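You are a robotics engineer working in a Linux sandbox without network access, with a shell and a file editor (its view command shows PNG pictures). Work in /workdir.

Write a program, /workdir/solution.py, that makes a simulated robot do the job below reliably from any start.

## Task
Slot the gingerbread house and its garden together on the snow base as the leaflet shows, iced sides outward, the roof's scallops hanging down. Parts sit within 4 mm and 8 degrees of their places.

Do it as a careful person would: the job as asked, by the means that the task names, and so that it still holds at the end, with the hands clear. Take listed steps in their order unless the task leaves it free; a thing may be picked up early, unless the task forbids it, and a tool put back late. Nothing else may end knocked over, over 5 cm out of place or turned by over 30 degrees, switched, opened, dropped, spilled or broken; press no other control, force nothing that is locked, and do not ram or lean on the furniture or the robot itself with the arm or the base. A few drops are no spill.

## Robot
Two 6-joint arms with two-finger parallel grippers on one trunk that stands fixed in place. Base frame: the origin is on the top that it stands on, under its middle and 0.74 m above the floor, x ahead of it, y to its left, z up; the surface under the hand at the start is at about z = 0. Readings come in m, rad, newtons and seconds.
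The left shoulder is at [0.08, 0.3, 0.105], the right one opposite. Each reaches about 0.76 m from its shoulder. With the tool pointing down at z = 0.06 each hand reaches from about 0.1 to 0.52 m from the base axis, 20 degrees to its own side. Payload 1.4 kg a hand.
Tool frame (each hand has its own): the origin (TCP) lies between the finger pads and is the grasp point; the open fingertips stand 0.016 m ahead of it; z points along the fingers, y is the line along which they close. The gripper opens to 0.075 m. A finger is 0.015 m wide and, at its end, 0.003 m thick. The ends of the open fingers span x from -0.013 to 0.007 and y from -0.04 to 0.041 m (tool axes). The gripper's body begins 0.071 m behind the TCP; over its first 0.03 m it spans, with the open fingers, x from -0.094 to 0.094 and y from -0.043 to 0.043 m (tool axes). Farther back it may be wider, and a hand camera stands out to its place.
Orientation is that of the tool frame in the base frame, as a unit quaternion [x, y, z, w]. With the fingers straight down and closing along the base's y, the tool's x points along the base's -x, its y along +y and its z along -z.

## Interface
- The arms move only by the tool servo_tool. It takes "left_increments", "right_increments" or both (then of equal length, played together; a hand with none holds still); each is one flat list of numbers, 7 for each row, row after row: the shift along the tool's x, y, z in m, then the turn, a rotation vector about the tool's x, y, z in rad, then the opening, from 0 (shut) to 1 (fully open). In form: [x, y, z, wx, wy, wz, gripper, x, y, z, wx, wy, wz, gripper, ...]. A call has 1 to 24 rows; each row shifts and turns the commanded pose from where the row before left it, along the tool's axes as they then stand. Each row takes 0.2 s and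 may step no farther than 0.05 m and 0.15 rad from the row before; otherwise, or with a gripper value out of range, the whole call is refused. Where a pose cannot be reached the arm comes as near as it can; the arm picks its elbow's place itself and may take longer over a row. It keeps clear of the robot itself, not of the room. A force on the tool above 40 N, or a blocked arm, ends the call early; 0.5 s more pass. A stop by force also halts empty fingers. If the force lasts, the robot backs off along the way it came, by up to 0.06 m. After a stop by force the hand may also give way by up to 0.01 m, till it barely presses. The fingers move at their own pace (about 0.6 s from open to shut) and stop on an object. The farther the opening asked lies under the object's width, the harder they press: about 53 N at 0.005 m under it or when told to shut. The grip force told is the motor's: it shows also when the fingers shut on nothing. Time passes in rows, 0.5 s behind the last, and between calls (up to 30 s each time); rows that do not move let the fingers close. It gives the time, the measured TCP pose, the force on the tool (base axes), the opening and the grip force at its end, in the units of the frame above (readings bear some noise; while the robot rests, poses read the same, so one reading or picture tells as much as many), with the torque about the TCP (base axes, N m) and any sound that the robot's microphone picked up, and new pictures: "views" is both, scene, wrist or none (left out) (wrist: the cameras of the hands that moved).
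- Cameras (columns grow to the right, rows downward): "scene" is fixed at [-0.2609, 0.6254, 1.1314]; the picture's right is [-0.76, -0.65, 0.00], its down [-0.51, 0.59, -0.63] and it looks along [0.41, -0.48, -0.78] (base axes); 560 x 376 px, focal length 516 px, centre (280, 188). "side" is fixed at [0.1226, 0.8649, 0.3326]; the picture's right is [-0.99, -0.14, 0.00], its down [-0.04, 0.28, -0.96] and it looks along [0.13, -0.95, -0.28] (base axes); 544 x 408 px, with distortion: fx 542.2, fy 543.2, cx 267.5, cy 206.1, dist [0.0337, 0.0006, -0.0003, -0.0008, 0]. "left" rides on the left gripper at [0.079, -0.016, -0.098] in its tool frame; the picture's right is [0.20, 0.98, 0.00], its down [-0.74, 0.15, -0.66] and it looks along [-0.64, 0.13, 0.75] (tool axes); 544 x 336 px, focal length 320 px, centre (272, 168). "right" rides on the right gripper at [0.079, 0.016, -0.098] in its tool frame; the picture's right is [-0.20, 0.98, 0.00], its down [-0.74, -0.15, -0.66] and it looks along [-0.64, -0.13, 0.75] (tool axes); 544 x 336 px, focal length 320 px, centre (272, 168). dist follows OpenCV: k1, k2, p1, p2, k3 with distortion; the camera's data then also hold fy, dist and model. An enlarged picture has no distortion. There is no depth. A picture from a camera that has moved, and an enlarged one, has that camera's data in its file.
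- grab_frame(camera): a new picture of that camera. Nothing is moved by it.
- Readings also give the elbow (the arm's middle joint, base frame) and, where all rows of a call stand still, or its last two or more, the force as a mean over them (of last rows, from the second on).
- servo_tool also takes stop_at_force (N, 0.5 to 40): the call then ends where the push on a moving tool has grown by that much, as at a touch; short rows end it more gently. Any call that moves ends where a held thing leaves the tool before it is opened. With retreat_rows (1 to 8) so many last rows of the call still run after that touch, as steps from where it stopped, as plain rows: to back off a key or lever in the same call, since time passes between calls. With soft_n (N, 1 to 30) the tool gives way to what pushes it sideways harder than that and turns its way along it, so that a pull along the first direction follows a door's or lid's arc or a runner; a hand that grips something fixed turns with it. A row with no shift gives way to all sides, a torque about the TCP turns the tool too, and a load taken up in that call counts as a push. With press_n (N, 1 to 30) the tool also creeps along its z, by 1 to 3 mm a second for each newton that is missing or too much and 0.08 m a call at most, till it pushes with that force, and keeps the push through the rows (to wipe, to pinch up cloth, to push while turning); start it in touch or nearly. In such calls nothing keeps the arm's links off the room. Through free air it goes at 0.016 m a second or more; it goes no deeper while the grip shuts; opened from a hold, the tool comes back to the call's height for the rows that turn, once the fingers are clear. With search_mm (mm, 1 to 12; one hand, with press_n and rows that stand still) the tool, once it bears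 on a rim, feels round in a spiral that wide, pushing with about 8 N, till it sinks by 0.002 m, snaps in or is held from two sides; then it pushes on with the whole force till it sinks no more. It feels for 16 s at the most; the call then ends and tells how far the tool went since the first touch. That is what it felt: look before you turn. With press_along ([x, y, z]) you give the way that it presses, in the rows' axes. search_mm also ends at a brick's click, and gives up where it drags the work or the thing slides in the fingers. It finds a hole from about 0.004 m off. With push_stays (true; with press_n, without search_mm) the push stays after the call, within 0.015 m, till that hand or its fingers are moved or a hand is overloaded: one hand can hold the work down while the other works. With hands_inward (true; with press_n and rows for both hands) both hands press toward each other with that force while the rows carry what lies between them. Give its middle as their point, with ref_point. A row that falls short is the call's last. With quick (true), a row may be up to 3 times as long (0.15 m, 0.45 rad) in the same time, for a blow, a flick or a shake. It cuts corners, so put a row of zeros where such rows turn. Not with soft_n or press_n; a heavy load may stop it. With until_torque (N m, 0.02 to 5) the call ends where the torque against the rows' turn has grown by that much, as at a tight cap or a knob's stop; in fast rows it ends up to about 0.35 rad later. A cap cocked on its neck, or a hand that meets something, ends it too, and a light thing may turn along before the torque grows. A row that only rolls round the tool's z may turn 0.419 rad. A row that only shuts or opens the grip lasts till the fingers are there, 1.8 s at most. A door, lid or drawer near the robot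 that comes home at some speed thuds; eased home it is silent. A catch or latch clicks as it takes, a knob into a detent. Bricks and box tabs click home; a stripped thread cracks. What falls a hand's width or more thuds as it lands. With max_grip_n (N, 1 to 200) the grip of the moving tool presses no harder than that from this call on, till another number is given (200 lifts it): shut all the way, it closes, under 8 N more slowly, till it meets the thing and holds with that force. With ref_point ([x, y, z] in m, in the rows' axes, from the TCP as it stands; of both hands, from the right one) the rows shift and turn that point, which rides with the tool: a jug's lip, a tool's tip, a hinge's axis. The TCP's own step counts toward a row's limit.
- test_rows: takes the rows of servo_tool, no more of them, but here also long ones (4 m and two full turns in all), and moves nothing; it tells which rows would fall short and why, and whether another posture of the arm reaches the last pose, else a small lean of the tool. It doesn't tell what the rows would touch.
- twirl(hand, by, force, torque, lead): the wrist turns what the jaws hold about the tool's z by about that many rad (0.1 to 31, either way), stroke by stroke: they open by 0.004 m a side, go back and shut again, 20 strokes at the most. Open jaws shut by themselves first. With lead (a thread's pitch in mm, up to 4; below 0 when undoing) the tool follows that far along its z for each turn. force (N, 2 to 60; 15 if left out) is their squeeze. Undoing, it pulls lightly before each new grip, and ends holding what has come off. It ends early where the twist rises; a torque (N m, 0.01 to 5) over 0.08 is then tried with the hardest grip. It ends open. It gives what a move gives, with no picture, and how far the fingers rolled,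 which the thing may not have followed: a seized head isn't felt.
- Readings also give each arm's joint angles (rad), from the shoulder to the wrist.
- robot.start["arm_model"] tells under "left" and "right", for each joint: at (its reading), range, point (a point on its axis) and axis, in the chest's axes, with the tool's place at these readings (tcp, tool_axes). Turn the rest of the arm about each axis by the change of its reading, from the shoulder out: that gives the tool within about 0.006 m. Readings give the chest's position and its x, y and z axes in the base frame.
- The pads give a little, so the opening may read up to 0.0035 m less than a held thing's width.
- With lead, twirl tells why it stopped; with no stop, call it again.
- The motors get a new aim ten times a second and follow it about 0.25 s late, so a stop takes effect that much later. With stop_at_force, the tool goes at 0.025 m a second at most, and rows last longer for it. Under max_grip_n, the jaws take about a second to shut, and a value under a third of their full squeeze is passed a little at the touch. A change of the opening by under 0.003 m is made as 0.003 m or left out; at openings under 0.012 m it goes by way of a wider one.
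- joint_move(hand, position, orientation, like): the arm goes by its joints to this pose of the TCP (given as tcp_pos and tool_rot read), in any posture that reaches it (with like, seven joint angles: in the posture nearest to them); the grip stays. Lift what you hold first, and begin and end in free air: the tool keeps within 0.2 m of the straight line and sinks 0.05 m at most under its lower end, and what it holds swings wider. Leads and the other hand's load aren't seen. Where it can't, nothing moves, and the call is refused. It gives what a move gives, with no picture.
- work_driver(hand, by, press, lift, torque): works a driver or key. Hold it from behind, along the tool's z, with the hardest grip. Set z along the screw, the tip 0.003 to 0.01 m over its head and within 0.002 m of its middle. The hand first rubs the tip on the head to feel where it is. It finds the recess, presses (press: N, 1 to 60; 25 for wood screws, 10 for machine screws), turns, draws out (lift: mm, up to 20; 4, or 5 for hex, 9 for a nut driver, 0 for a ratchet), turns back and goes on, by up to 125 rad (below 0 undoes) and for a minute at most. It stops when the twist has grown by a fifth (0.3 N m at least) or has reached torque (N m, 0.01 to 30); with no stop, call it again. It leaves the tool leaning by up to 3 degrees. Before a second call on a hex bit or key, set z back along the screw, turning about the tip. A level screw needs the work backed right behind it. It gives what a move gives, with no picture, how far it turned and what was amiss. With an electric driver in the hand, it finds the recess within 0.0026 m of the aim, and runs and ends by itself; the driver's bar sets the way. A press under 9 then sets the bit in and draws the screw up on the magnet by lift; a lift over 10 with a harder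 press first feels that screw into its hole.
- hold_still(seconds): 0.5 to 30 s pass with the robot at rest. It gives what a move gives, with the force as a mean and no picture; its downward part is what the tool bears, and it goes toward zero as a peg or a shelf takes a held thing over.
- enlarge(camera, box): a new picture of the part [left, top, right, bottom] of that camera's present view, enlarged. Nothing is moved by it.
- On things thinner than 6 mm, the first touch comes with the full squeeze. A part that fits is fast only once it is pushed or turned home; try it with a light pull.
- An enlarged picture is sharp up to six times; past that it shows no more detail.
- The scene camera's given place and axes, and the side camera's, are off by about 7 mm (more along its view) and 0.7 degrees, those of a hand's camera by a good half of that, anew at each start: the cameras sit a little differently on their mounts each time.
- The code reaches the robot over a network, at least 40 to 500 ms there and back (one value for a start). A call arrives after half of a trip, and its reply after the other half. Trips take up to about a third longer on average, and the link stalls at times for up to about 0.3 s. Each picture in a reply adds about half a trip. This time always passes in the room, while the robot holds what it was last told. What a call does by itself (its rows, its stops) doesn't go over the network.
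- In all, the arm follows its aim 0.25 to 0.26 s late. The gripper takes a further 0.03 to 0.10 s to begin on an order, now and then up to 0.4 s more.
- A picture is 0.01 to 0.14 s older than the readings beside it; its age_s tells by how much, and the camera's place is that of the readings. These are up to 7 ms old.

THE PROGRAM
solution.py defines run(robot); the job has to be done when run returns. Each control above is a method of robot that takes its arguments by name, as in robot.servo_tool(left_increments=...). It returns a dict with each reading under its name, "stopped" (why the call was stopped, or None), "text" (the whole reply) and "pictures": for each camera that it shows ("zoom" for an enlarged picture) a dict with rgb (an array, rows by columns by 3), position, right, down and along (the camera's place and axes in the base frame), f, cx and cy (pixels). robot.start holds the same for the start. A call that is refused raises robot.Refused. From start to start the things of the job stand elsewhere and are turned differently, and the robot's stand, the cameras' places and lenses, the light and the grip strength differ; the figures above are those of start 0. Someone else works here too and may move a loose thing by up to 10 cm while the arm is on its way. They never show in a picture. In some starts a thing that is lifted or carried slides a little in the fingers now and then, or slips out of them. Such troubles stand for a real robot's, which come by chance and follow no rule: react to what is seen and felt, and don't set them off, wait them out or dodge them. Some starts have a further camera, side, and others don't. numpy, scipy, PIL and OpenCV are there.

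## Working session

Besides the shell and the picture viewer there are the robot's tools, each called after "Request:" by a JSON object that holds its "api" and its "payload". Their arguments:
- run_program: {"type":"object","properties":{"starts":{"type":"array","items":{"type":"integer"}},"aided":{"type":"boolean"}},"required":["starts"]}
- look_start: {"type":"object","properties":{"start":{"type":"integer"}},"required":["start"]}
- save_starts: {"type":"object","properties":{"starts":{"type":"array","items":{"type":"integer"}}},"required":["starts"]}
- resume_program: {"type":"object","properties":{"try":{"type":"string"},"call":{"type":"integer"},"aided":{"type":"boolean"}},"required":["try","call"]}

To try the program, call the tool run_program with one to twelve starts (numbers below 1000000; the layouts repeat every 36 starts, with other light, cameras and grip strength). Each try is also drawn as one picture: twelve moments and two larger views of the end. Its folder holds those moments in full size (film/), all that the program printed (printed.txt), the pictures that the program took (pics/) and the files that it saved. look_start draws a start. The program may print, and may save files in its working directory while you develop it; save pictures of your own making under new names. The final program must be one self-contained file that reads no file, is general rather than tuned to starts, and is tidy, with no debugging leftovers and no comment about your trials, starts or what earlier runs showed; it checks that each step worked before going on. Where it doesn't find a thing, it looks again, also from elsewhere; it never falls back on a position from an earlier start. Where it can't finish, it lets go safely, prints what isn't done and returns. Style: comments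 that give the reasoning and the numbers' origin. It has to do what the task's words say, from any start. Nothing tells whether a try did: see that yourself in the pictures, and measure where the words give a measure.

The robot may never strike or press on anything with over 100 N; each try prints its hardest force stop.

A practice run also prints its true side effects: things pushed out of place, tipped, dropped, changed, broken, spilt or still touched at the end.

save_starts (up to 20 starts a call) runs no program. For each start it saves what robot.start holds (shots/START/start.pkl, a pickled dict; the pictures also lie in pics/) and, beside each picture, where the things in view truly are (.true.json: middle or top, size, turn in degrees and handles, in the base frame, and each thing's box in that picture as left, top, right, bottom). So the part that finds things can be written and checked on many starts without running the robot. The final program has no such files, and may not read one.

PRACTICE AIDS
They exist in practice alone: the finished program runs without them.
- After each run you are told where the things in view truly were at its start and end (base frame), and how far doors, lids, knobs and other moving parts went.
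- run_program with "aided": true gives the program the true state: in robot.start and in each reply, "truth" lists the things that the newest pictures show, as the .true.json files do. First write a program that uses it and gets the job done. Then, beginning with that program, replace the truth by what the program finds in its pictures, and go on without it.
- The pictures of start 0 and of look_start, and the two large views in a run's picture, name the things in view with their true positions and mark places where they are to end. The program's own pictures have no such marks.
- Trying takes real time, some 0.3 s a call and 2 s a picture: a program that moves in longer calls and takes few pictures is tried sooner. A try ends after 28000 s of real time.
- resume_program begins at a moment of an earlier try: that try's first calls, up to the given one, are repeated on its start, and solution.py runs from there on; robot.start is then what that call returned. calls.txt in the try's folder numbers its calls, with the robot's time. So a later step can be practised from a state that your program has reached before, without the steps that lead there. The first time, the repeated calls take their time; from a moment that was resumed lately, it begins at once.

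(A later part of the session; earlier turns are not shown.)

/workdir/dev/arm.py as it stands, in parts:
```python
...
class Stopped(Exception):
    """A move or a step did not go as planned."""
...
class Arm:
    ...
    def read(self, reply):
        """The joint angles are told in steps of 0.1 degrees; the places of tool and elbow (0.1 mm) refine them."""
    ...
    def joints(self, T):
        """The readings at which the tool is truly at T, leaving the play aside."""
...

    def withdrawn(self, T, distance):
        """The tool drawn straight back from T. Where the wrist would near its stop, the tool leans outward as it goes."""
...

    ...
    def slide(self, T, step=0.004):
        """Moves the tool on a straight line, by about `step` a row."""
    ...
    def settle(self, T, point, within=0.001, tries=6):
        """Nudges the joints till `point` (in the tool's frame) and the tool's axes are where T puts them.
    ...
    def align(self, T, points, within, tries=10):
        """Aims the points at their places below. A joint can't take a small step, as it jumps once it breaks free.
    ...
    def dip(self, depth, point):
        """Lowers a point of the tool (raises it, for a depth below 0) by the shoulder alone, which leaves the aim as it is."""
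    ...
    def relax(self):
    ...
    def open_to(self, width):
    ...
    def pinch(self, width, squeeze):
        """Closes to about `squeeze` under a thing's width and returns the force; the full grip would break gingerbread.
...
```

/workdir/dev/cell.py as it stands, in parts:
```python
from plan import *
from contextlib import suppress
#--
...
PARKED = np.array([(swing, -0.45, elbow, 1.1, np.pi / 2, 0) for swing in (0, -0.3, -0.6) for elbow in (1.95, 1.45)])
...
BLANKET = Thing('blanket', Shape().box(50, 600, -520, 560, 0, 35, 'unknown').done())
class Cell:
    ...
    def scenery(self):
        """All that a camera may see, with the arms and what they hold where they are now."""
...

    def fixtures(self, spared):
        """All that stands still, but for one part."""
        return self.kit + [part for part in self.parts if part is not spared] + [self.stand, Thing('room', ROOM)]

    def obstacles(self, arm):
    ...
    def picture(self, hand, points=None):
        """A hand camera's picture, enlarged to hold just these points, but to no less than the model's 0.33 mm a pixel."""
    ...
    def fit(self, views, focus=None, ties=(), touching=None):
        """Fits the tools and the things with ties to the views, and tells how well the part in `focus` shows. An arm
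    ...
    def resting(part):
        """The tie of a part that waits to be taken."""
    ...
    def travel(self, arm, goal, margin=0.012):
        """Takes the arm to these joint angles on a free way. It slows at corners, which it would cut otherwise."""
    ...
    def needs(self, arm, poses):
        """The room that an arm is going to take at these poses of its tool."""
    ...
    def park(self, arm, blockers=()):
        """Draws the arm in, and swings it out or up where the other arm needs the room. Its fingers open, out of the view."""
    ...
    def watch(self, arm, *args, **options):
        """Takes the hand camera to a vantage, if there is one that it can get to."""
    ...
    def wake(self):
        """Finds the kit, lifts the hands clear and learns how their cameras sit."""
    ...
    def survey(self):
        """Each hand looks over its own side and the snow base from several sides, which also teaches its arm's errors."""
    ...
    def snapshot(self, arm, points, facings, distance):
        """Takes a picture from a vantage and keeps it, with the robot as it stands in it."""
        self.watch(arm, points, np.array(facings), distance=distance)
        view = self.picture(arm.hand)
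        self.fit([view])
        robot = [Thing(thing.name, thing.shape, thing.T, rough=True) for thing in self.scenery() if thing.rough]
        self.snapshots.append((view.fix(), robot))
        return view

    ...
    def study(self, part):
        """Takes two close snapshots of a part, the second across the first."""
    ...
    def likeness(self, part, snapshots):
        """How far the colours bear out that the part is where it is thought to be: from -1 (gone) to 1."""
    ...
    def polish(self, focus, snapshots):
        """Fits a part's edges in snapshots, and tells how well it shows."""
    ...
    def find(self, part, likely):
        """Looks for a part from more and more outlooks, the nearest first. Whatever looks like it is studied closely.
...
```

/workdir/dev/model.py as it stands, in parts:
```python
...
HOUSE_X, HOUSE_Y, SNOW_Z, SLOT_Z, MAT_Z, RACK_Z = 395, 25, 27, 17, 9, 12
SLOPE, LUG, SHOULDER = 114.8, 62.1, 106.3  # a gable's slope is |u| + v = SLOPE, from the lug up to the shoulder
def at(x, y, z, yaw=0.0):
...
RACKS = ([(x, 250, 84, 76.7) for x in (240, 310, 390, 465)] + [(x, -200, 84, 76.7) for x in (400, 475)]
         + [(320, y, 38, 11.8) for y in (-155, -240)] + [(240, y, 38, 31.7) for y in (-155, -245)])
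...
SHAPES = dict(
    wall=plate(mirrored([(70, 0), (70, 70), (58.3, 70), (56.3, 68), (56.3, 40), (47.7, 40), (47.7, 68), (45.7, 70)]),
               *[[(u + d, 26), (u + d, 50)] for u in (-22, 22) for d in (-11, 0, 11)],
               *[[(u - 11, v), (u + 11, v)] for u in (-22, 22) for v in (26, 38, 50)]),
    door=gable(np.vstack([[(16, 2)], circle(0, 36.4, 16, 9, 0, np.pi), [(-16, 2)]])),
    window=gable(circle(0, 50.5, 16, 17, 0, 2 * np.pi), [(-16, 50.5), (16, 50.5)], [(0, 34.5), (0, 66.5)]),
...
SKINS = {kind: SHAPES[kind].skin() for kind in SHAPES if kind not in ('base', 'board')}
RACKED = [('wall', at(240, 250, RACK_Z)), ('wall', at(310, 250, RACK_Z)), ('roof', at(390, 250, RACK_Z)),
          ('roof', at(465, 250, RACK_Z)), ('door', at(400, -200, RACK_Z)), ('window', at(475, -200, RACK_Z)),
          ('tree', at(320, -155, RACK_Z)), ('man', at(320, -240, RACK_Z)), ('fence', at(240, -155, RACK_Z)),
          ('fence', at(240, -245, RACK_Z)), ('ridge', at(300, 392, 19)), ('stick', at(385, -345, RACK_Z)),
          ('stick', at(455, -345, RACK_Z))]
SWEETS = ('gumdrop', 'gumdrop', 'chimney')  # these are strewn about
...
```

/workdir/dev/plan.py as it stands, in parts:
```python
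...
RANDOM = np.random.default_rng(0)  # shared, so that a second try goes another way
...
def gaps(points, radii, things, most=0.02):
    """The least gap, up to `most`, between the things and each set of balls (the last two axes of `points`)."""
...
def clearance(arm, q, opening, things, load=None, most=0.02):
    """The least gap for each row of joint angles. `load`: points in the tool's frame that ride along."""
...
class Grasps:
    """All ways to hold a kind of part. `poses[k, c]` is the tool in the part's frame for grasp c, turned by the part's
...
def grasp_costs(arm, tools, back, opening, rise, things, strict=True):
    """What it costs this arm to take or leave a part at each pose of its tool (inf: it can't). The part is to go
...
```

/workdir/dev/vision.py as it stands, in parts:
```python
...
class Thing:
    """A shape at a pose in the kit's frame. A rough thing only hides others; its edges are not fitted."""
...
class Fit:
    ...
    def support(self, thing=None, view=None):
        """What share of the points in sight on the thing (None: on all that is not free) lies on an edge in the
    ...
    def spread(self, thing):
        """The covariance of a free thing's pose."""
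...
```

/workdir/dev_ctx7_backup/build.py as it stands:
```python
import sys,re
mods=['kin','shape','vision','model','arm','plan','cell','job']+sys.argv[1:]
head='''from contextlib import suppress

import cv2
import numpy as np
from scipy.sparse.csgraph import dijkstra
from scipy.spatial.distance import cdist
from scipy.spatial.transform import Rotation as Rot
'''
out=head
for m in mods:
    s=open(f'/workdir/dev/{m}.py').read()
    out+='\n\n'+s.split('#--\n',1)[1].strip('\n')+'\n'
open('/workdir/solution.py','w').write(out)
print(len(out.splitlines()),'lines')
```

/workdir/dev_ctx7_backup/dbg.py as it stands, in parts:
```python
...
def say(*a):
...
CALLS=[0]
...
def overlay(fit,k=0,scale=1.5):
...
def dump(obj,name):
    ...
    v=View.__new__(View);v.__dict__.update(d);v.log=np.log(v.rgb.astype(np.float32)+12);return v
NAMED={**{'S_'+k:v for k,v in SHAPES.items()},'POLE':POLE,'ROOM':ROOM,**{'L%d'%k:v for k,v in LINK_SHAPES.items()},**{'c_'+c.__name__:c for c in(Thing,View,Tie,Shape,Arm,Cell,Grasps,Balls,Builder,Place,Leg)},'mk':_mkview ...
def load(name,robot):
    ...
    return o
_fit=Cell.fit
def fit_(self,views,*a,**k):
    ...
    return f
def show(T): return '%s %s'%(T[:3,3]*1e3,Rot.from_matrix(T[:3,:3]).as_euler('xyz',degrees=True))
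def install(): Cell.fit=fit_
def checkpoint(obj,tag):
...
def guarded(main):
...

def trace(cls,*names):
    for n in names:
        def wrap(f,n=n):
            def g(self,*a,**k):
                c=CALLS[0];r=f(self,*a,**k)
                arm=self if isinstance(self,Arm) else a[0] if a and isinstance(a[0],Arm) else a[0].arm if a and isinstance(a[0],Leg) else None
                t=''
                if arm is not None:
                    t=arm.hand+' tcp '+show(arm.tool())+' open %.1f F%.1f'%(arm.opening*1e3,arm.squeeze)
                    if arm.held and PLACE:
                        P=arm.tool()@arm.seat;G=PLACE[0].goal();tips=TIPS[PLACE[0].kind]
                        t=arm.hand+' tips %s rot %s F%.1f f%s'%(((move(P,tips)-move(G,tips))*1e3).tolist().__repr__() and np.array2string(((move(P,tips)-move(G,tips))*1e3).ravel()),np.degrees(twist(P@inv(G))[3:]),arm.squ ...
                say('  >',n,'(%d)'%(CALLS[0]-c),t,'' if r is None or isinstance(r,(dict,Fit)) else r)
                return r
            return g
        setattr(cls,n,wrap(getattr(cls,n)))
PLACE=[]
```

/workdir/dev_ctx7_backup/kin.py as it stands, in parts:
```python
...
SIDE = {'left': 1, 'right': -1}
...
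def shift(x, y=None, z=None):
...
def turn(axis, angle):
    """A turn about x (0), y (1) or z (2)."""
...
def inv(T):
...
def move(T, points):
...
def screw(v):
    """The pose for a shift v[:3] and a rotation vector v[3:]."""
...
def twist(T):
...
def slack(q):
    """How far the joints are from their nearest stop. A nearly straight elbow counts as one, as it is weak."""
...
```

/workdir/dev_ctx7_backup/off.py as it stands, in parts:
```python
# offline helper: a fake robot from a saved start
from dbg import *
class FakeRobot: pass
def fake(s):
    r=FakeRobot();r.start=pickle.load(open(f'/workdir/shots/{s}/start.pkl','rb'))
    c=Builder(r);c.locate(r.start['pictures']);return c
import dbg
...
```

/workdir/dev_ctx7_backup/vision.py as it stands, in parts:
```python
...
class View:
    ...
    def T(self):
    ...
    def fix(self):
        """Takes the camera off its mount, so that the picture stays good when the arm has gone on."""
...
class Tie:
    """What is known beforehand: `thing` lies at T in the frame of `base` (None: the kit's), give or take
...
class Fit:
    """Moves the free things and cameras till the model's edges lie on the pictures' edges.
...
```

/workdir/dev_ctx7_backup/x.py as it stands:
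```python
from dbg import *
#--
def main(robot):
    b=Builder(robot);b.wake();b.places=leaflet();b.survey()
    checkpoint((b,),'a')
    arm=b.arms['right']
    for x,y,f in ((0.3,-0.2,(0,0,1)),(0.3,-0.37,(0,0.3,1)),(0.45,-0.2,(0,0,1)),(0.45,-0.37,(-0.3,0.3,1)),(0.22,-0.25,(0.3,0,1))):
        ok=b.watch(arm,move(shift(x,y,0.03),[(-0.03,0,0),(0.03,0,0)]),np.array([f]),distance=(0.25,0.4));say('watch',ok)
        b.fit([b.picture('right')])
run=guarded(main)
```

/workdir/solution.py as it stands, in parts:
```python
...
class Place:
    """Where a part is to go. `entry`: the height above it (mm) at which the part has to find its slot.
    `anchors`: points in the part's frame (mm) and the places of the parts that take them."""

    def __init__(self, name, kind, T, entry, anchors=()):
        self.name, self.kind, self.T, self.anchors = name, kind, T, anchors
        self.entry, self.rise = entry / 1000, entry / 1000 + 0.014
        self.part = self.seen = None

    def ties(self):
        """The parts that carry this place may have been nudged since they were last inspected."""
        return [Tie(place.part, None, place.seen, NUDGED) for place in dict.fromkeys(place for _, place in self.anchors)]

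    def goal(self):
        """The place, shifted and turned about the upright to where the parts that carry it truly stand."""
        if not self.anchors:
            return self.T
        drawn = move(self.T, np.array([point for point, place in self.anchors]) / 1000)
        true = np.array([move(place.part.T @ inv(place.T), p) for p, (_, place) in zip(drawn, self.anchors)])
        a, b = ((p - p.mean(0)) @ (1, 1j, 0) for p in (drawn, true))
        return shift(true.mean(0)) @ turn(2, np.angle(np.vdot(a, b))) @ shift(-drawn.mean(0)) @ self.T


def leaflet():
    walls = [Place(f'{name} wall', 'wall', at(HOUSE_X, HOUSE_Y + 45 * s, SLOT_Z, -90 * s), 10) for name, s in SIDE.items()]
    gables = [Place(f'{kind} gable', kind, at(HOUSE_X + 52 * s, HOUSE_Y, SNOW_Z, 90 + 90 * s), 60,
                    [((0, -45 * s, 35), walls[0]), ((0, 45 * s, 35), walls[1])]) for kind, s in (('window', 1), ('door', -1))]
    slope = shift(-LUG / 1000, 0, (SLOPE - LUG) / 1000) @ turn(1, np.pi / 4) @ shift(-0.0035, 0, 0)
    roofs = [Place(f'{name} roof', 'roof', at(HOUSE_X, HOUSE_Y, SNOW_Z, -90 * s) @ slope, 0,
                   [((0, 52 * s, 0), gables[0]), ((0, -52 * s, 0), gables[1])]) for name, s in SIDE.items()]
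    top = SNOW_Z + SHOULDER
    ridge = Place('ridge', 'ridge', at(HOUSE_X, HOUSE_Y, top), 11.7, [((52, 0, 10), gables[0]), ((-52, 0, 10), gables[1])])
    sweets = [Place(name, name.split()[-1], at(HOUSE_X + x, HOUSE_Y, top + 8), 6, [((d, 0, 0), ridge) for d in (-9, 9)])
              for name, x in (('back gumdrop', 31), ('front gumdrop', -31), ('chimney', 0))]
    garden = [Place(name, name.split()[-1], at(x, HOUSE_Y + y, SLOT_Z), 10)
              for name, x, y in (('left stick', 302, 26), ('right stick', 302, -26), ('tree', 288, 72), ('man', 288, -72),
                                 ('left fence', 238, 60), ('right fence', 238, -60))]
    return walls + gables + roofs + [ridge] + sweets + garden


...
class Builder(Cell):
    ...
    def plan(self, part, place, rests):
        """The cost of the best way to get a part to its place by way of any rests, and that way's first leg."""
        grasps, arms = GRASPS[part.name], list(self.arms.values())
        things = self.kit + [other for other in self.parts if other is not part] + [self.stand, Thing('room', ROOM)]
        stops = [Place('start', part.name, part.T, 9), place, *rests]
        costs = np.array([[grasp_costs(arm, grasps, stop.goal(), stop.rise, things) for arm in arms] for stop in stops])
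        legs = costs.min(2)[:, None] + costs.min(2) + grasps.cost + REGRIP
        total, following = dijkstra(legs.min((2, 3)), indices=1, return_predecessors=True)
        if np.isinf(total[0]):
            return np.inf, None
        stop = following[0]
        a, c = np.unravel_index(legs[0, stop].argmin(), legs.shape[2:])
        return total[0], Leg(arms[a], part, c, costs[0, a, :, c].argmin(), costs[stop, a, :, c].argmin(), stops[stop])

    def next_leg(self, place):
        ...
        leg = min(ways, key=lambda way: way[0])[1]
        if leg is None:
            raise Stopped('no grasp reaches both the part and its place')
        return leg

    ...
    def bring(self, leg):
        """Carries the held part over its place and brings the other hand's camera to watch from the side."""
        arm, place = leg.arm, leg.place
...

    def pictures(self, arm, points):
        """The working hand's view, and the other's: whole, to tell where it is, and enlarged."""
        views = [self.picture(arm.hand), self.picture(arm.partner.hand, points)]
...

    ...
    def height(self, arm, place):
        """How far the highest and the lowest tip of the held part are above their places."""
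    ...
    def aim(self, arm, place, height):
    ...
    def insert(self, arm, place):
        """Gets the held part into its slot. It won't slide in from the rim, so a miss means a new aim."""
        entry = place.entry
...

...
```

```bash
cd /workdir/dev; cat > job.py <<'EOF'
from cell import *
#--
# ---------------------------------------------------------------------------------------------------------------
# The job: the leaflet's places, and how a part is taken, carried, slotted in and checked.
# ---------------------------------------------------------------------------------------------------------------
# The points of each kind of part (mm) that have to find their way into a slot, or over a peg.
TIPS = {kind: np.array([(0, -u, 0), (0, u, 0)]) / 1000
        for kind, u in dict(wall=70, roof=52, door=45, window=45, tree=14, man=14, fence=30, chimney=12, stick=0, gumdrop=0).items()}
TIPS['ridge'] = np.array([(-0.052, 0, 0), (0.052, 0, 0)])
GRASPS = {kind: Grasps(kind) for kind in SKINS}
REGRIP = 1.5  # the cost of one more pick and place, on the scale of grasp_costs
CLEARINGS = [(245, -340), (310, -340), (280, -200), (420, 390)]  # bare spots on the mat (mm)
SEATED = [0.002, 0.002, 0.002, 0.03, 0.08, 0.03]  # the spread of a part that has just been let go
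NUDGED = [0.0008, 0.0008, 0.0003, 0.005, 0.015, 0.01]  # and how far it may have been pushed since it was inspected


class Lost(Exception):
    """A part (the argument) is not where it was thought to be."""


class Place:
    """Where a part is to go. `entry`: the height above it (mm) at which the part has to find its slot.
    `anchors`: points in the part's frame (mm) and the places of the parts that take them. `over`: places that it shuts in."""

    def __init__(self, name, kind, T, entry, anchors=(), over=()):
        self.name, self.kind, self.T, self.anchors = name, kind, T, anchors
        self.entry, self.rise = entry / 1000, entry / 1000 + 0.014
        # From this height on the part is let go. In a plain slot it falls home by itself, where a push might snap it.
        self.near = 0.0055 if entry and not anchors else 0.004
        self.carriers = list(dict.fromkeys(place for _, place in anchors))
        self.needs = self.carriers + list(over)
        self.part = self.seen = None

    def ties(self):
        return [Tie(place.part, None, place.seen, NUDGED) for place in self.carriers]

    def goal(self):
        """The place, shifted and turned about the upright to where the parts that carry it truly stand."""
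        if not self.anchors:
            return self.T
        drawn = move(self.T, np.array([point for point, place in self.anchors]) / 1000)
        true = np.array([move(place.part.T @ inv(place.T), p) for p, (_, place) in zip(drawn, self.anchors)])
        a, b = ((p - p.mean(0)) @ (1, 1j, 0) for p in (drawn, true))
        return shift(true.mean(0)) @ turn(2, np.angle(np.vdot(a, b))) @ shift(-drawn.mean(0)) @ self.T

    def holds(self, part):
        """Whether the part sits here as closely as the task asks: its tips and middle within 4 mm, and not tilted."""
        points = np.vstack([TIPS[self.kind], part.shape.middle])
        miss = np.linalg.norm(move(part.T @ GRASPS[self.kind].symmetries, points) - move(self.T, points), axis=2)
        return miss.max(1).min() < 0.004 and part.T[:3, 2] @ self.T[:3, 2] > np.cos(np.radians(7))


def leaflet():
    """The places, in the leaflet's order."""
    walls = [Place(f'{name} wall', 'wall', at(HOUSE_X, HOUSE_Y + 45 * s, SLOT_Z, -90 * s), 10) for name, s in SIDE.items()]
    gables = [Place(f'{kind} gable', kind, at(HOUSE_X + 52 * s, HOUSE_Y, SNOW_Z, 90 + 90 * s), 60,
                    [((0, -45 * s, 35), walls[0]), ((0, 45 * s, 35), walls[1])]) for kind, s in (('window', 1), ('door', -1))]
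    slope = shift(-LUG / 1000, 0, (SLOPE - LUG) / 1000) @ turn(1, np.pi / 4) @ shift(-0.0035, 0, 0)
    roofs = [Place(f'{name} roof', 'roof', at(HOUSE_X, HOUSE_Y, SNOW_Z, -90 * s) @ slope, 0,
                   [((0, 52 * s, 0), gables[0]), ((0, -52 * s, 0), gables[1])]) for name, s in SIDE.items()]
    top = SNOW_Z + SHOULDER
    ridge = Place('ridge', 'ridge', at(HOUSE_X, HOUSE_Y, top), 11.7, [((52, 0, 10), gables[0]), ((-52, 0, 10), gables[1])], roofs)
    sweets = [Place(name, name.split()[-1], at(HOUSE_X + x, HOUSE_Y, top + 8), 6, [((d, 0, 0), ridge) for d in (-9, 9)])
              for name, x in (('back gumdrop', 31), ('front gumdrop', -31), ('chimney', 0))]
    garden = [Place(name, name.split()[-1], at(x, HOUSE_Y + y, SLOT_Z), 10)
              for name, x, y in (('left stick', 302, 26), ('right stick', 302, -26), ('tree', 288, 72), ('man', 288, -72),
                                 ('left fence', 238, 60), ('right fence', 238, -60))]
    return walls + gables + roofs + [ridge] + sweets + garden


class Leg:
    """One pick and place. The part is held by its grasp c; `symmetry` tells which way round at either end."""

    def __init__(self, arm, part, origin, place, c, symmetry):
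        grasps = GRASPS[part.name]
        self.arm, self.part, self.origin, self.place = arm, part, origin, place
        self.grasp, self.end = grasps.poses[symmetry[0], c], place.goal() @ grasps.poses[symmetry[1], c]
        self.width, self.opening, self.back = grasps.width[c], grasps.opening[c], grasps.back[c]


class Builder(Cell):
    def __init__(self, robot):
        super().__init__(robot)
        self.places = leaflet()
        self.lost = [self.unseen(kind) for kind in SWEETS]

    @staticmethod
    def unseen(kind):
        """A part that is yet to be found. The search for it begins in front of the right arm."""
        return Thing(kind, SHAPES[kind], at(330, -300, 0))

    def seek(self, part):
        likely = [part.T] + [place.T for place in (*self.places, *self.rests(part)) if place.kind == part.name]
        if self.find(part, np.array(likely)):
            self.parts.append(part)

    def rests(self, part):
        """Free places where a part can be stood down to be gripped anew."""
        kind, entry = part.name, 21 - RACK_Z
        if kind in SWEETS:
            poses, entry = [at(x, y, MAT_Z, yaw) for x, y in CLEARINGS for yaw in (0, 45)], 0
        elif kind in ('ridge', 'stick'):
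            poses, entry = [T for name, T in RACKED if name == kind], 15 * (kind == 'stick')
        else:
            half = min(part.shape.high[1] * 1000, 75)
            poses = [at(x, y, RACK_Z, yaw) for x, y, length, slot in RACKS if slot > half for yaw in (0, 180)]
        others = [other for other in self.parts if other is not part]
        return [Place('rest', kind, T, entry) for T in poses if gaps(move(T, SKINS[kind]), np.zeros(1), others) > 0.002]

    def plan(self, part, place, rests, daring):
        """The cost of the best way to get a part to its place by way of any rests, and that way's first leg.
        `daring` adds chance to the costs, so that other grasps get their turn when one has failed."""
        grasps, arms, things = GRASPS[part.name], list(self.arms.values()), self.fixtures(part)
        entry = place.entry * 1000 if self.is_near(part, place) else 21 - RACK_Z
        stops = [Place('origin', part.name, part.T, entry), place, *rests]
        costs = np.array([[grasp_costs(arm, stop.goal() @ grasps.poses, grasps.back, grasps.opening, stop.rise, things)
                           for arm in arms] for stop in stops])
        legs = costs.min(2)[:, None] + costs.min(2) + grasps.cost + RANDOM.uniform(0, daring, grasps.cost.shape) + REGRIP
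        total, following = dijkstra(legs.min((2, 3)), indices=1, return_predecessors=True)
        if np.isinf(total[0]):
            return np.inf, None
        stop = following[0]
        a, c = np.unravel_index(legs[0, stop].argmin(), legs.shape[2:])
        return total[0], Leg(arms[a], part, stops[0], stops[stop], c, costs[[0, stop], a, :, c].argmin(1))

    @staticmethod
    def is_near(part, place):
        return np.linalg.norm((part.T - place.T)[:3, 3] * (1, 1, 0.3)) < 0.025

    def spares(self, place):
        """The parts that could fill a place. One that sits badly in it comes before all others."""
        parts = [part for part in self.parts if part.name == place.kind and all(part is not other.part for other in self.places)]
        return [part for part in parts if self.is_near(part, place)] or parts

    def next_leg(self, place, daring):
        if not self.spares(place):
            self.snapshots = []
            self.seek(self.unseen(place.kind))
        parts = self.spares(place)
        if not parts:
            raise Stopped('its part is not to be found')
        ways = [self.plan(part, place, [], daring) for part in parts]
        # A regrip is thought about only if the straight way costs more than the regrip alone would.
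        if min(cost for cost, leg in ways) > 2 * REGRIP + 1:
            ways = [self.plan(part, place, self.rests(part), daring) for part in parts]
        leg = min(ways, key=lambda way: way[0])[1]
        if leg is None:
            raise Stopped('no grasp reaches both the part and its place')
        return leg

    def approach(self, leg):
        """Brings the open hand in front of the part, and makes sure that the part is still there."""
        arm, part = leg.arm, leg.part
        ends = [part.T @ leg.grasp, leg.end]
        self.park(arm.partner, self.needs(arm, ends + [arm.withdrawn(T, leg.back) for T in ends]))
        arm.open_to(leg.opening)
        self.travel(arm, arm.joints(arm.withdrawn(ends[0], leg.back)))
        view = self.picture(arm.hand)
        if self.fit([view], self.resting(part)) < SEEN and self.likeness(part, [(view, self.hiders())]) < 0.1:
            raise Lost(part)
        if np.linalg.norm(move(part.T - leg.origin.T, part.shape.middle)) > 0.005:
            raise Stopped('the part has moved')
        arm.settle(arm.withdrawn(part.T @ leg.grasp, leg.back), np.zeros(3), 0.002, 3)

    def take(self, leg):
        arm, part, grasp = leg.arm, leg.part, leg.grasp
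        arm.slide(part.T @ grasp)
        self.fit([self.picture(arm.hand)], self.resting(part))
        arm.settle(part.T @ grasp, np.zeros(3), 0.0012)
        # Gingerbread may snap from about 9 N on, so it gets 3.5 to 7 N. A gumdrop dents from 7 N on and tapers,
        # so it is felt for in small steps. Squeezes are in mm.
        if part.name == 'gumdrop':
            squeezes, least = np.arange(1, 3.6, 0.5), 1.8
        elif leg.width < 0.0075:
            squeezes, least = (0.5, 0.5, 0.5, 0.5, 0.8, 0.8), 3.5
        else:
            squeezes, least = (0.7, 1.15, 1.15, 1.15, 1.5), 3.5
        for squeeze in squeezes:
            if arm.pinch(leg.width, squeeze / 1000) > least:
                break
            arm.open_to(leg.opening)
        else:
            raise Lost(part)
        # The pads centre the part and turn it flat between them.
        off = twist(inv(arm.tool()) @ part.T @ grasp) * (1, 0, 1, 0, 1, 0)
        arm.held, arm.seat = part, screw(off) @ inv(grasp)
        # A part that leans in its slot comes out along its own height.
        up = part.T[:3, 2] if part.T[2, 2] > 0.97 else np.array([0, 0, 1])
        arm.slide(shift(leg.origin.rise * up) @ arm.tool())

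    def pictures(self, arm, points):
        """The working hand's view, and the other's: whole, to tell where it is, and enlarged."""
        views = [self.picture(arm.hand), self.picture(arm.partner.hand, points)]
        return views + [self.picture(arm.partner.hand)] if views[1].f > 1.1 * arm.partner.lens['f'] else views

    def look(self, arm, place=None, touching=False):
        """Sees how the part sits in the fingers, where it may slide and swivel, and how it stands to its place."""
        self.scenery()
        part = arm.held
        if place:
            points = np.vstack([move(T, SKINS[part.name]) for T in (part.T, place.goal())])
            views, ties, slip = self.pictures(arm, points), place.ties(), 0.001
        else:
            views, ties, slip = [self.picture(arm.hand)], [], 0.002
        focus = Tie(part, arm.body, arm.seat, [slip, 0.0003, slip, 0.004, 20 * slip, 0.004], inv(arm.seat))
        if self.fit(views, focus, ties, arm if touching else None) < SEEN and arm.squeeze < 1:
            raise Lost(part)

    def bring(self, leg, place):
        """Carries the held part over its place and brings the other hand's camera to watch from the side."""
        arm, goal, skin = leg.arm, place.goal(), SKINS[place.kind]
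        tool = goal @ inv(arm.seat)
        blockers = self.needs(arm, [tool, arm.withdrawn(tool, leg.back)])
        self.park(arm.partner, blockers)
        self.travel(arm, arm.joints(shift(0, 0, place.rise) @ tool))
        self.look(arm)
        sight = goal[:3, 3] - (tool @ arm.eye)[:3, 3]
        aside = np.array([sight[1], -sight[0], 0]) / np.hypot(*sight[:2])
        foot = move(shift(0, 0, place.entry + 0.004) @ goal, skin[skin[:, 2] < 0.001])
        self.watch(arm.partner, foot[::len(foot) // 8 + 1], np.array([aside, -aside]) + (0, 0, 0.6), blockers)

    @staticmethod
    def heights(arm, place):
        """How far the tips of the held part are above their places."""
        tips = TIPS[place.kind]
        return (move(arm.tool() @ arm.seat, tips) - move(place.goal(), tips))[:, 2]

    @staticmethod
    def above(arm, place, height):
        """The tool's pose that holds the part at this height over its place."""
        return shift(0, 0, height) @ place.goal() @ inv(arm.seat)

    def insert(self, arm, place):
        """Gets the held part into its slot. It won't slide in from the rim, so a miss means a new aim."""
        entry = place.entry
        for _ in range(8):
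            with suppress(Stopped):
                hover = self.above(arm, place, entry + 0.007)
                arm.slide(hover)
                arm.settle(hover, arm.seat[:3, 3], 0.002, 3)
                arm.relax()
                for _ in range(2):
                    self.look(arm, place)
                    arm.align(self.above(arm, place, entry), move(arm.seat, TIPS[place.kind]), 0.0004)
                arm.dip(self.heights(arm, place).max() - max(entry - 0.006, -0.001), arm.seat[:3, 3])
                self.look(arm, place, touching=True)
                if self.heights(arm, place).max() < max(entry - 0.0015, place.near) and self.lower(arm, place):
                    return True
        arm.slide(self.above(arm, place, place.rise))
        return False

    def lower(self, arm, place):
        """Takes the part nearly home, in stages that are too short to press hard if it catches."""
        last = np.inf
        while (heights := self.heights(arm, place)).max() > place.near:
            if heights.max() > last - 0.001:
                return False
            last = heights.max()
            arm.slide(self.above(arm, place, max(heights.min() - 0.011, 0.001)), 0.002)
            self.look(arm, place, touching=True)
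        return True

    def deliver(self, leg):
        """Puts the held part in its place. If that fails it goes back where it came from, or to a rest."""
        arm, part = leg.arm, leg.part
        symmetries = GRASPS[part.name].symmetries
        for place in (leg.place, leg.origin, *self.rests(part)):
            with suppress(Stopped):
                self.look(arm)
                costs = grasp_costs(arm, place.goal() @ symmetries @ inv(arm.seat), leg.back, leg.opening, place.rise,
                                    self.fixtures(part), strict=False)
                if np.isfinite(costs.min()):
                    arm.seat = arm.seat @ inv(symmetries[costs.argmin()])
                    self.bring(leg, place)
                    if self.insert(arm, place):
                        return place
        # The last resort is to lower it till it nearly touches whatever is below.
        poses = shift(np.outer(np.arange(0, 0.4, 0.002), (0, 0, -1))) @ arm.tool()
        q = arm.joints(poses)
        q = q[np.cumprod(slack(q) > 0) > 0]
        arm.slide(poses[np.cumprod(clearance(arm, q[1:], arm.opening, self.obstacles(arm), arm.load()) > 0.001).sum()])
        raise Stopped('the part could not be put anywhere')

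    def carry(self, leg):
        """Carries out a leg, and tells where the part was put. Whatever happens, the hand ends open and drawn back."""
        arm, self.snapshots = leg.arm, []
        self.approach(leg)
        try:
            self.take(leg)
            place = self.deliver(leg)
        finally:
            self.scenery()
            arm.held = None
            arm.open_to(leg.opening)
            with suppress(NoWay):
                arm.slide(arm.withdrawn(arm.tool(), leg.back))
        leg.part.T = place.goal()
        return place

    def inspect(self, arm, place):
        """Sees where a part has come to rest, with both cameras as they stand, and from closer if that isn't convincing."""
        part = place.part
        share = self.fit(self.pictures(arm, move(part.T, SKINS[part.name])), Tie(part, None, part.T, SEATED), place.ties())
        for seen in [place] + place.carriers:
            seen.seen = seen.part.T
        if share < SEEN or not place.holds(part):
            self.confirm(place)

    def confirm(self, place):
        """Takes a second opinion. A part that was felt to go in counts as placed unless the pictures speak against it."""
        part, self.snapshots = place.part, []
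        self.study(part)
        part.T = place.goal() if place.holds(part) else part.T
        if self.polish(Tie(part, None, part.T, SEATED), self.snapshots) > SEEN:
            place.seen = part.T
            place.part = part if place.holds(part) else None
        elif self.likeness(part, self.snapshots) < -0.05:
            place.part = None
            raise Lost(part)
        else:
            part.T = place.seen = place.goal()

    @contextmanager
    def trying(self, step):
        """Tells of a step that fails, and lets the work go on."""
        try:
            yield
        except Lost as lost:
            part, self.snapshots = lost.args[0], []
            print(f'{step}: the {part.name} is not where it should be')
            self.parts.remove(part)
            self.lost.append(part)
        except (Stopped, self.robot.Refused, np.linalg.LinAlgError) as trouble:
            print(f'{step}: {trouble}')

    def fill(self, place):
        """A place takes one or two legs if all goes well; the others are for what goes wrong."""
        for count in range(8):
            with self.trying(place.name):
                while self.lost:
                    self.seek(self.lost[0])
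                    del self.lost[0]
                leg = self.next_leg(place, 0.3 * max(count - 1, 0))
                if self.carry(leg) is place:
                    place.part, place.seen = leg.part, leg.part.T
                    self.inspect(leg.arm, place)
            if place.part:
                return

    def review(self):
        """Looks at the work from all round, since a later step may have upset an earlier one."""
        self.snapshots = []
        corners = np.array([(0.24, -0.05, 0.03), (0.24, 0.1, 0.03), (0.45, 0.025, 0.16)])
        for arm in self.arms.values():
            self.park(arm.partner)
            for facing in ((-1, 0.4 * SIDE[arm.hand], 1), (0.1, SIDE[arm.hand], 0.9)):
                self.snapshot(arm, corners, [facing], (0.27, 0.4))
        overview = self.snapshots
        for place in reversed(self.places):
            if part := place.part:
                with self.trying(place.name):
                    share = self.polish(Tie(part, None, part.T, NUDGED), overview)
                    if not place.holds(part) or share < SEEN and self.likeness(part, overview) < -0.05:
                        self.confirm(place)

    def is_open(self, place):
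        """Whether a place is empty, all that it needs is there, and nothing has been built on it."""
        built_on = any(other.part and place in other.needs for other in self.places)
        return not place.part and not built_on and all(need.part for need in place.needs)

    def build(self):
        self.wake()
        with self.trying('survey'):
            self.survey()
        for _ in range(3):
            for place in self.places:
                if self.is_open(place):
                    self.fill(place)
            with self.trying('review'):
                self.review()
            if not any(map(self.is_open, self.places)):
                return


def run(robot):
    builder = Builder(robot)
    with builder.trying('start'):
        builder.build()
        for arm in builder.arms.values():
            with builder.trying('parking'):
                builder.park(arm)
    undone = [place.name for place in builder.places if not place.part]
    print('Not done: ' + ', '.join(undone) if undone else 'The house and its garden stand.')
EOF
python3 - <<'EOF'
def sub(f,a,b):
    s=open(f).read(); assert s.count(a)==1,(f,a,s.count(a)); open(f,'w').write(s.replace(a,b))
sub('cell.py',"""        robot = [Thing(thing.name, thing.shape, thing.T, rough=True) for thing in self.scenery() if thing.rough]
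        self.snapshots.append((view.fix(), robot))""","""        robot = self.hiders()
        self.snapshots.append((view.fix(), robot))""")
sub('cell.py',"""    def fixtures(self, spared):""","""    def hiders(self):
        \"\"\"A copy of the robot as it stands now, for what it hides in a picture.\"\"\"
        return [Thing(thing.name, thing.shape, thing.T, rough=True) for thing in self.scenery() if thing.rough]

    def fixtures(self, spared):""")
sub('cell.py',"from contextlib import suppress","from contextlib import contextmanager, suppress")
sub('build.py',"from contextlib import suppress","from contextlib import contextmanager, suppress")
s=open('dbg.py').read()
a=s.index('_fit=Cell.fit');b=s.index('def show(T)')
s=s[:a]+'''_fit=Cell.fit;FITS=[]
_run=Fit.run
def run_(s): FITS.append(s);return _run(s)
Fit.run=run_
SAVE=[True]
def save_fit(f,n):
    if not SAVE[0]: return
    ims=[overlay(f,i,1.0) for i in range(len(f.probes))];H=max(i.shape[0] for i in ims)
    cv2.imwrite('f%03d.jpg'%n,np.hstack([np.pad(i,((0,H-i.shape[0]),(0,0),(0,0))) for i in ims]))
def fit_(self,views,focus=None,*a,**k):
    NF[0]+=1
    if SAVE[0]: dump((self,views,(focus,)+a,k),'f%03d.pkl'%NF[0])
    self.scenery();before={arm.hand:arm.tool() for arm in self.arms.values()};seats={h:x.seat for h,x in self.arms.items()}
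    del FITS[:];t=time.time();r=_fit(self,views,focus,*a,**k)
    f=FITS[-1] if len(FITS)>1 and abs(FITS[-1].support(focus.thing)-r)<1e-9 else FITS[0]
    s='fit %d %.1fs x%d%s share %.2f'%(NF[0],time.time()-t,len(FITS),'W' if f is not FITS[0] else '',r)
    for v in views: s+=' | %s f%.0f %.2f d%s'%(v.mount.name,v.f,f.support(view=v),twist(inv(before[v.mount.name])@v.mount.T)*1e3 if v.mount.name in before else '')
    for th in f.free:
        if th.name in SHAPES: s+='\\n      %s %.2f at %s sd %s'%(th.name,f.support(th),show(th.T),np.sqrt(np.diag(f.spread(th)))*1e3)
    for h,x in self.arms.items():
        if x.held:
            d=twist(x.seat@inv(seats[h]))*1e3;s+=' seat d%s'%d
            if np.linalg.norm(d[:3])>2.5 or abs(d[4])>50: say('SEATJUMP',NF[0],d,'share %.2f'%r)
    say(s);save_fit(f,NF[0])
    return r
_polish=Cell.polish
def polish_(self,focus,snaps):
    NF[0]+=1;del FITS[:];r=_polish(self,focus,snaps)
    f=FITS[-1] if len(FITS)>1 and abs(FITS[-1].support(focus.thing)-r)<1e-9 else FITS[0]
    say('polish',NF[0],focus.thing.name,'%.2f'%r,'x%d'%len(FITS),show(focus.thing.T));save_fit(f,NF[0]);return r
'''+s[b:]
s=s.replace("def install(): Cell.fit=fit_","def install(): Cell.fit=fit_;Cell.polish=polish_")
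s=s.replace("Builder,Place,Leg)}","Builder,Place,Leg)},'BLANKET':BLANKET,**{}").replace(",**{}","")
s=s[:s.index('def trace(cls')]+'''def trace(cls,*names):
    for n in names:
        def wrap(f,n=n):
            def g(self,*a,**k):
                c=CALLS[0]
                try: r=f(self,*a,**k)
                except Exception as e:
                    say('  !',n,type(e).__name__,[getattr(x,'name',x) for x in e.args]);raise
                arm=self if isinstance(self,Arm) else a[0] if a and isinstance(a[0],Arm) else a[0].arm if a and isinstance(a[0],Leg) else None
                t=''
                if arm is not None:
                    t=arm.hand+' tcp '+show(arm.tool())+' open %.1f F%.1f'%(arm.opening*1e3,arm.squeeze)
                    if arm.held and PLACE:
                        P=arm.tool()@arm.seat;G=PLACE[0].goal();tips=TIPS[PLACE[0].kind]
                        t=arm.hand[0]+' tips %s rot %s F%.1f f%s'%(np.array2string(((move(P,tips)-move(G,tips))*1e3).ravel()),np.degrees(twist(P@inv(G))[3:]),arm.squeeze,arm.force)
                elif a and isinstance(a[0],Thing): t=a[0].name+' '+show(a[0].T)
                elif a and isinstance(a[0],Place): t=a[0].name+' '+(show(a[0].part.T) if a[0].part else 'EMPTY')
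                out='' if r is None or isinstance(r,(dict,Fit,View)) else r.name if isinstance(r,Place) else '%.2f'%r if isinstance(r,float) else r
                if isinstance(r,Leg): out='%s %s -> %s grasp %s w%.0f'%(r.arm.hand,show(r.part.T),r.place.name+' '+show(r.place.T),show(r.grasp),r.width*1e3)
                say('  >',n,'(%d)'%(CALLS[0]-c),t,out)
                return r
            return g
        setattr(cls,n,wrap(getattr(cls,n)))
PLACE=[]
def full_trace():
    trace(Builder,'next_leg','approach','take','look','bring','insert','deliver','inspect','confirm','fill','spot','find','likeness')
    trace(Arm,'pinch','dip')
    b0=Builder.bring
    def bring(s,leg,place): PLACE[:]=[place];return b0(s,leg,place)
    Builder.bring=bring
    c0=Builder.carry
    def carry(s,leg): del PLACE[:];return c0(s,leg)
    Builder.carry=carry
    f0=Builder.fill
    def fill(s,place):
        say('=====',place.name);checkpoint((s,),'%02d'%s.places.index(place));return f0(s,place)
    Builder.fill=fill
'''
open('dbg.py','w').write(s)
open('x.py','w').write('''from dbg import *
#--
full_trace()
run=guarded(run)
''')
EOF
grep -n "NAMED=" dbg.py; python3 build.py dbg x; cd /tmp; mkdir -p tt; cd tt; cat > /tmp/t3.py <<'EOF'
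import sys; sys.path.insert(0,'/workdir/dev')
from off import *
FakeRobot.Refused=KeyError
c=fake(0)
for hand,arm in c.arms.items(): arm.q=PARKED[0].copy()
c.lost=[]
c.parts+= [Thing('chimney',SHAPES['chimney'],at(290,-421,10,30)@turn(1,np.pi/2)@shift(0,0,-.018)),Thing('gumdrop',SHAPES['gumdrop'],at(371,-233,9)),Thing('gumdrop',SHAPES['gumdrop'],at(486,-354,9))]
for p in c.places:
    for k in range(4):
        t=time.time();leg=c.next_leg(p,0)
        print(p.name,leg.arm.hand,show(leg.part.T),'->',leg.place.name,show(leg.place.T),'grasp',show(leg.grasp),'%.1fs'%(time.time()-t))
        leg.part.T=leg.end@inv(leg.grasp)
        if leg.place is p: p.part=leg.part;p.seen=leg.part.T;print('   holds',p.holds(leg.part));break
EOF
python3 /tmp/t3.py 2>&1 | cut -c1-200
```

```text
41:NAMED={**{'S_'+k:v for k,v in SHAPES.items()},'POLE':POLE,'ROOM':ROOM,**{'L%d'%k:v for k,v in LINK_SHAPES.items()},**{'c_'+c.__name__:c for c in(Thing,View,Tie,Shape,Arm,Cell,Grasps,Balls,Builder,Place,Leg)},'BLANKET':BLANKET,'mk':_mkview}
2105 lines
<sys>:0: UserWarning: Gimbal lock detected. Setting third angle to zero since it is not possible to uniquely determine all angles.
left wall left [310. 250.  12.] [0. 0. 0.] -> left wall [395.  70.  17.] [  0.   0. -90.] grasp [-0.  -1.8 66.8] [-180.   15.  -90.] 1.8s
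   holds True
right wall left [240. 250.  12.] [0. 0. 0.] -> right wall [395. -20.  17.] [ 0.  0. 90.] grasp [ 0.   1.8 54.8] [180.  15.  90.] 0.9s
   holds True
window gable right [ 475. -200.   12.] [0. 0. 0.] -> rest [310. 250.  12.] [0. 0. 0.] grasp [-0.  -4.9 82.9] [180.  45. -90.] 4.3s
window gable left [310. 250.  12.] [0. 0. 0.] -> window gable [447.  25.  27.] [  0.   0. 180.] grasp [-0.  -3.5 72.1] [180. -30.  90.] 0.9s
   holds True
door gable right [ 400. -200.   12.] [0. 0. 0.] -> door gable [343.  25.  27.] [0. 0. 0.] grasp [ -0.   -3.5 102.1] [-180.   30.  -90.] 0.8s
   holds True
left roof left [390. 250.  12.] [0. 0. 0.] -> rest [310. 250.  12.] [0. 0. 0.] grasp [-0. -0. 55.] [-180.    0.  -90.] 18.5s
left roof right [310. 250.  12.] [0. 0. 0.] -> left roof [395.   89.6  82.2] [  0.  45. -90.] grasp [-0.   1.1 58.9] [180.  45. -90.] 2.2s
   holds True
right roof left [465. 250.  12.] [0. 0. 0.] -> right roof [395.  -39.6  82.2] [-0. 45. 90.] grasp [ 0.   1.8 60.8] [180.  15.  90.] 0.9s
   holds True
ridge left [300. 392.  19.] [0. 0. 0.] -> ridge [395.   25.  133.3] [0. 0. 0.] grasp [-6.5  0.  15.3] [-180.   30. -180.] 0.4s
   holds True
back gumdrop right [ 371. -233.    9.] [0. 0. 0.] -> back gumdrop [426.   25.  141.3] [0. 0. 0.] grasp [-6.5  0.  23.3] [180.  30. 180.] 0.9s
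   holds True
front gumdrop right [ 486. -354.    9.] [0. 0. 0.] -> front gumdrop [364.   25.  141.3] [0. 0. 0.] grasp [-6.3  1.7 23.3] [-180.   30.  165.] 0.5s
   holds True
chimney right [ 274.4 -430.    10. ] [-30.  90.   0.] -> chimney [395.   25.  141.3] [0. 0. 0.] grasp [-12.   0.  20.] [ 0. 90.  0.] 0.2s
   holds True
left stick right [ 385. -345.   12.] [0. 0. 0.] -> left stick [302.  51.  17.] [0. 0. 0.] grasp [ 0.   3.  47.2] [-180.  -30.  -90.] 2.9s
   holds True
right stick right [ 455. -345.   12.] [0. 0. 0.] -> right stick [302.  -1.  17.] [0. 0. 0.] grasp [-1.6 -2.7 53.6] [180. -15.  60.] 1.5s
   holds True
tree right [ 320. -155.   12.] [0. 0. 0.] -> tree [288.  97.  17.] [0. 0. 0.] grasp [-0.  -1.8 66.8] [-180.   15.  -90.] 0.2s
   holds True
man right [ 320. -240.   12.] [0. 0. 0.] -> man [288. -47.  17.] [0. 0. 0.] grasp [-0.  -1.8 66.8] [-180.   15.  -90.] 0.2s
   holds True
left fence left [ 240. -155.   12.] [0. 0. 0.] -> left fence [238.  85.  17.] [0. 0. 0.] grasp [ 0.   1.8 30.8] [180.  15.  90.] 0.6s
   holds True
right fence right [ 240. -245.   12.] [0. 0. 0.] -> right fence [238. -35.  17.] [0. 0. 0.] grasp [-0. -0. 31.] [-180.    0.  -90.] 0.3s
   holds True
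```

```bash
cd /workdir; df -h /workdir /tmp | cat; du -sh runs runs/046*; ls runs/046*/ | head -20; ls runs/046*/pics | wc -l
```

```text
Filesystem      Size  Used Avail Use% Mounted on
/dev/vda        252G  3.3G   78G   5% /
/dev/vda        252G  3.3G   78G   5% /
1.8G	runs
c_13_done.pkl
c_13_over.pkl
c_14_done.pkl
c_14_over.pkl
c_15_done.pkl
c_15_over.pkl
c_16_done.pkl
c_16_over.pkl
c_17_done.pkl
c_17_over.pkl
c_18_done.pkl
c_18_over.pkl
calls.pkl
calls.txt
f001.jpg
f001.pkl
f002.jpg
f002.pkl
f003.jpg
f003.pkl
218
```

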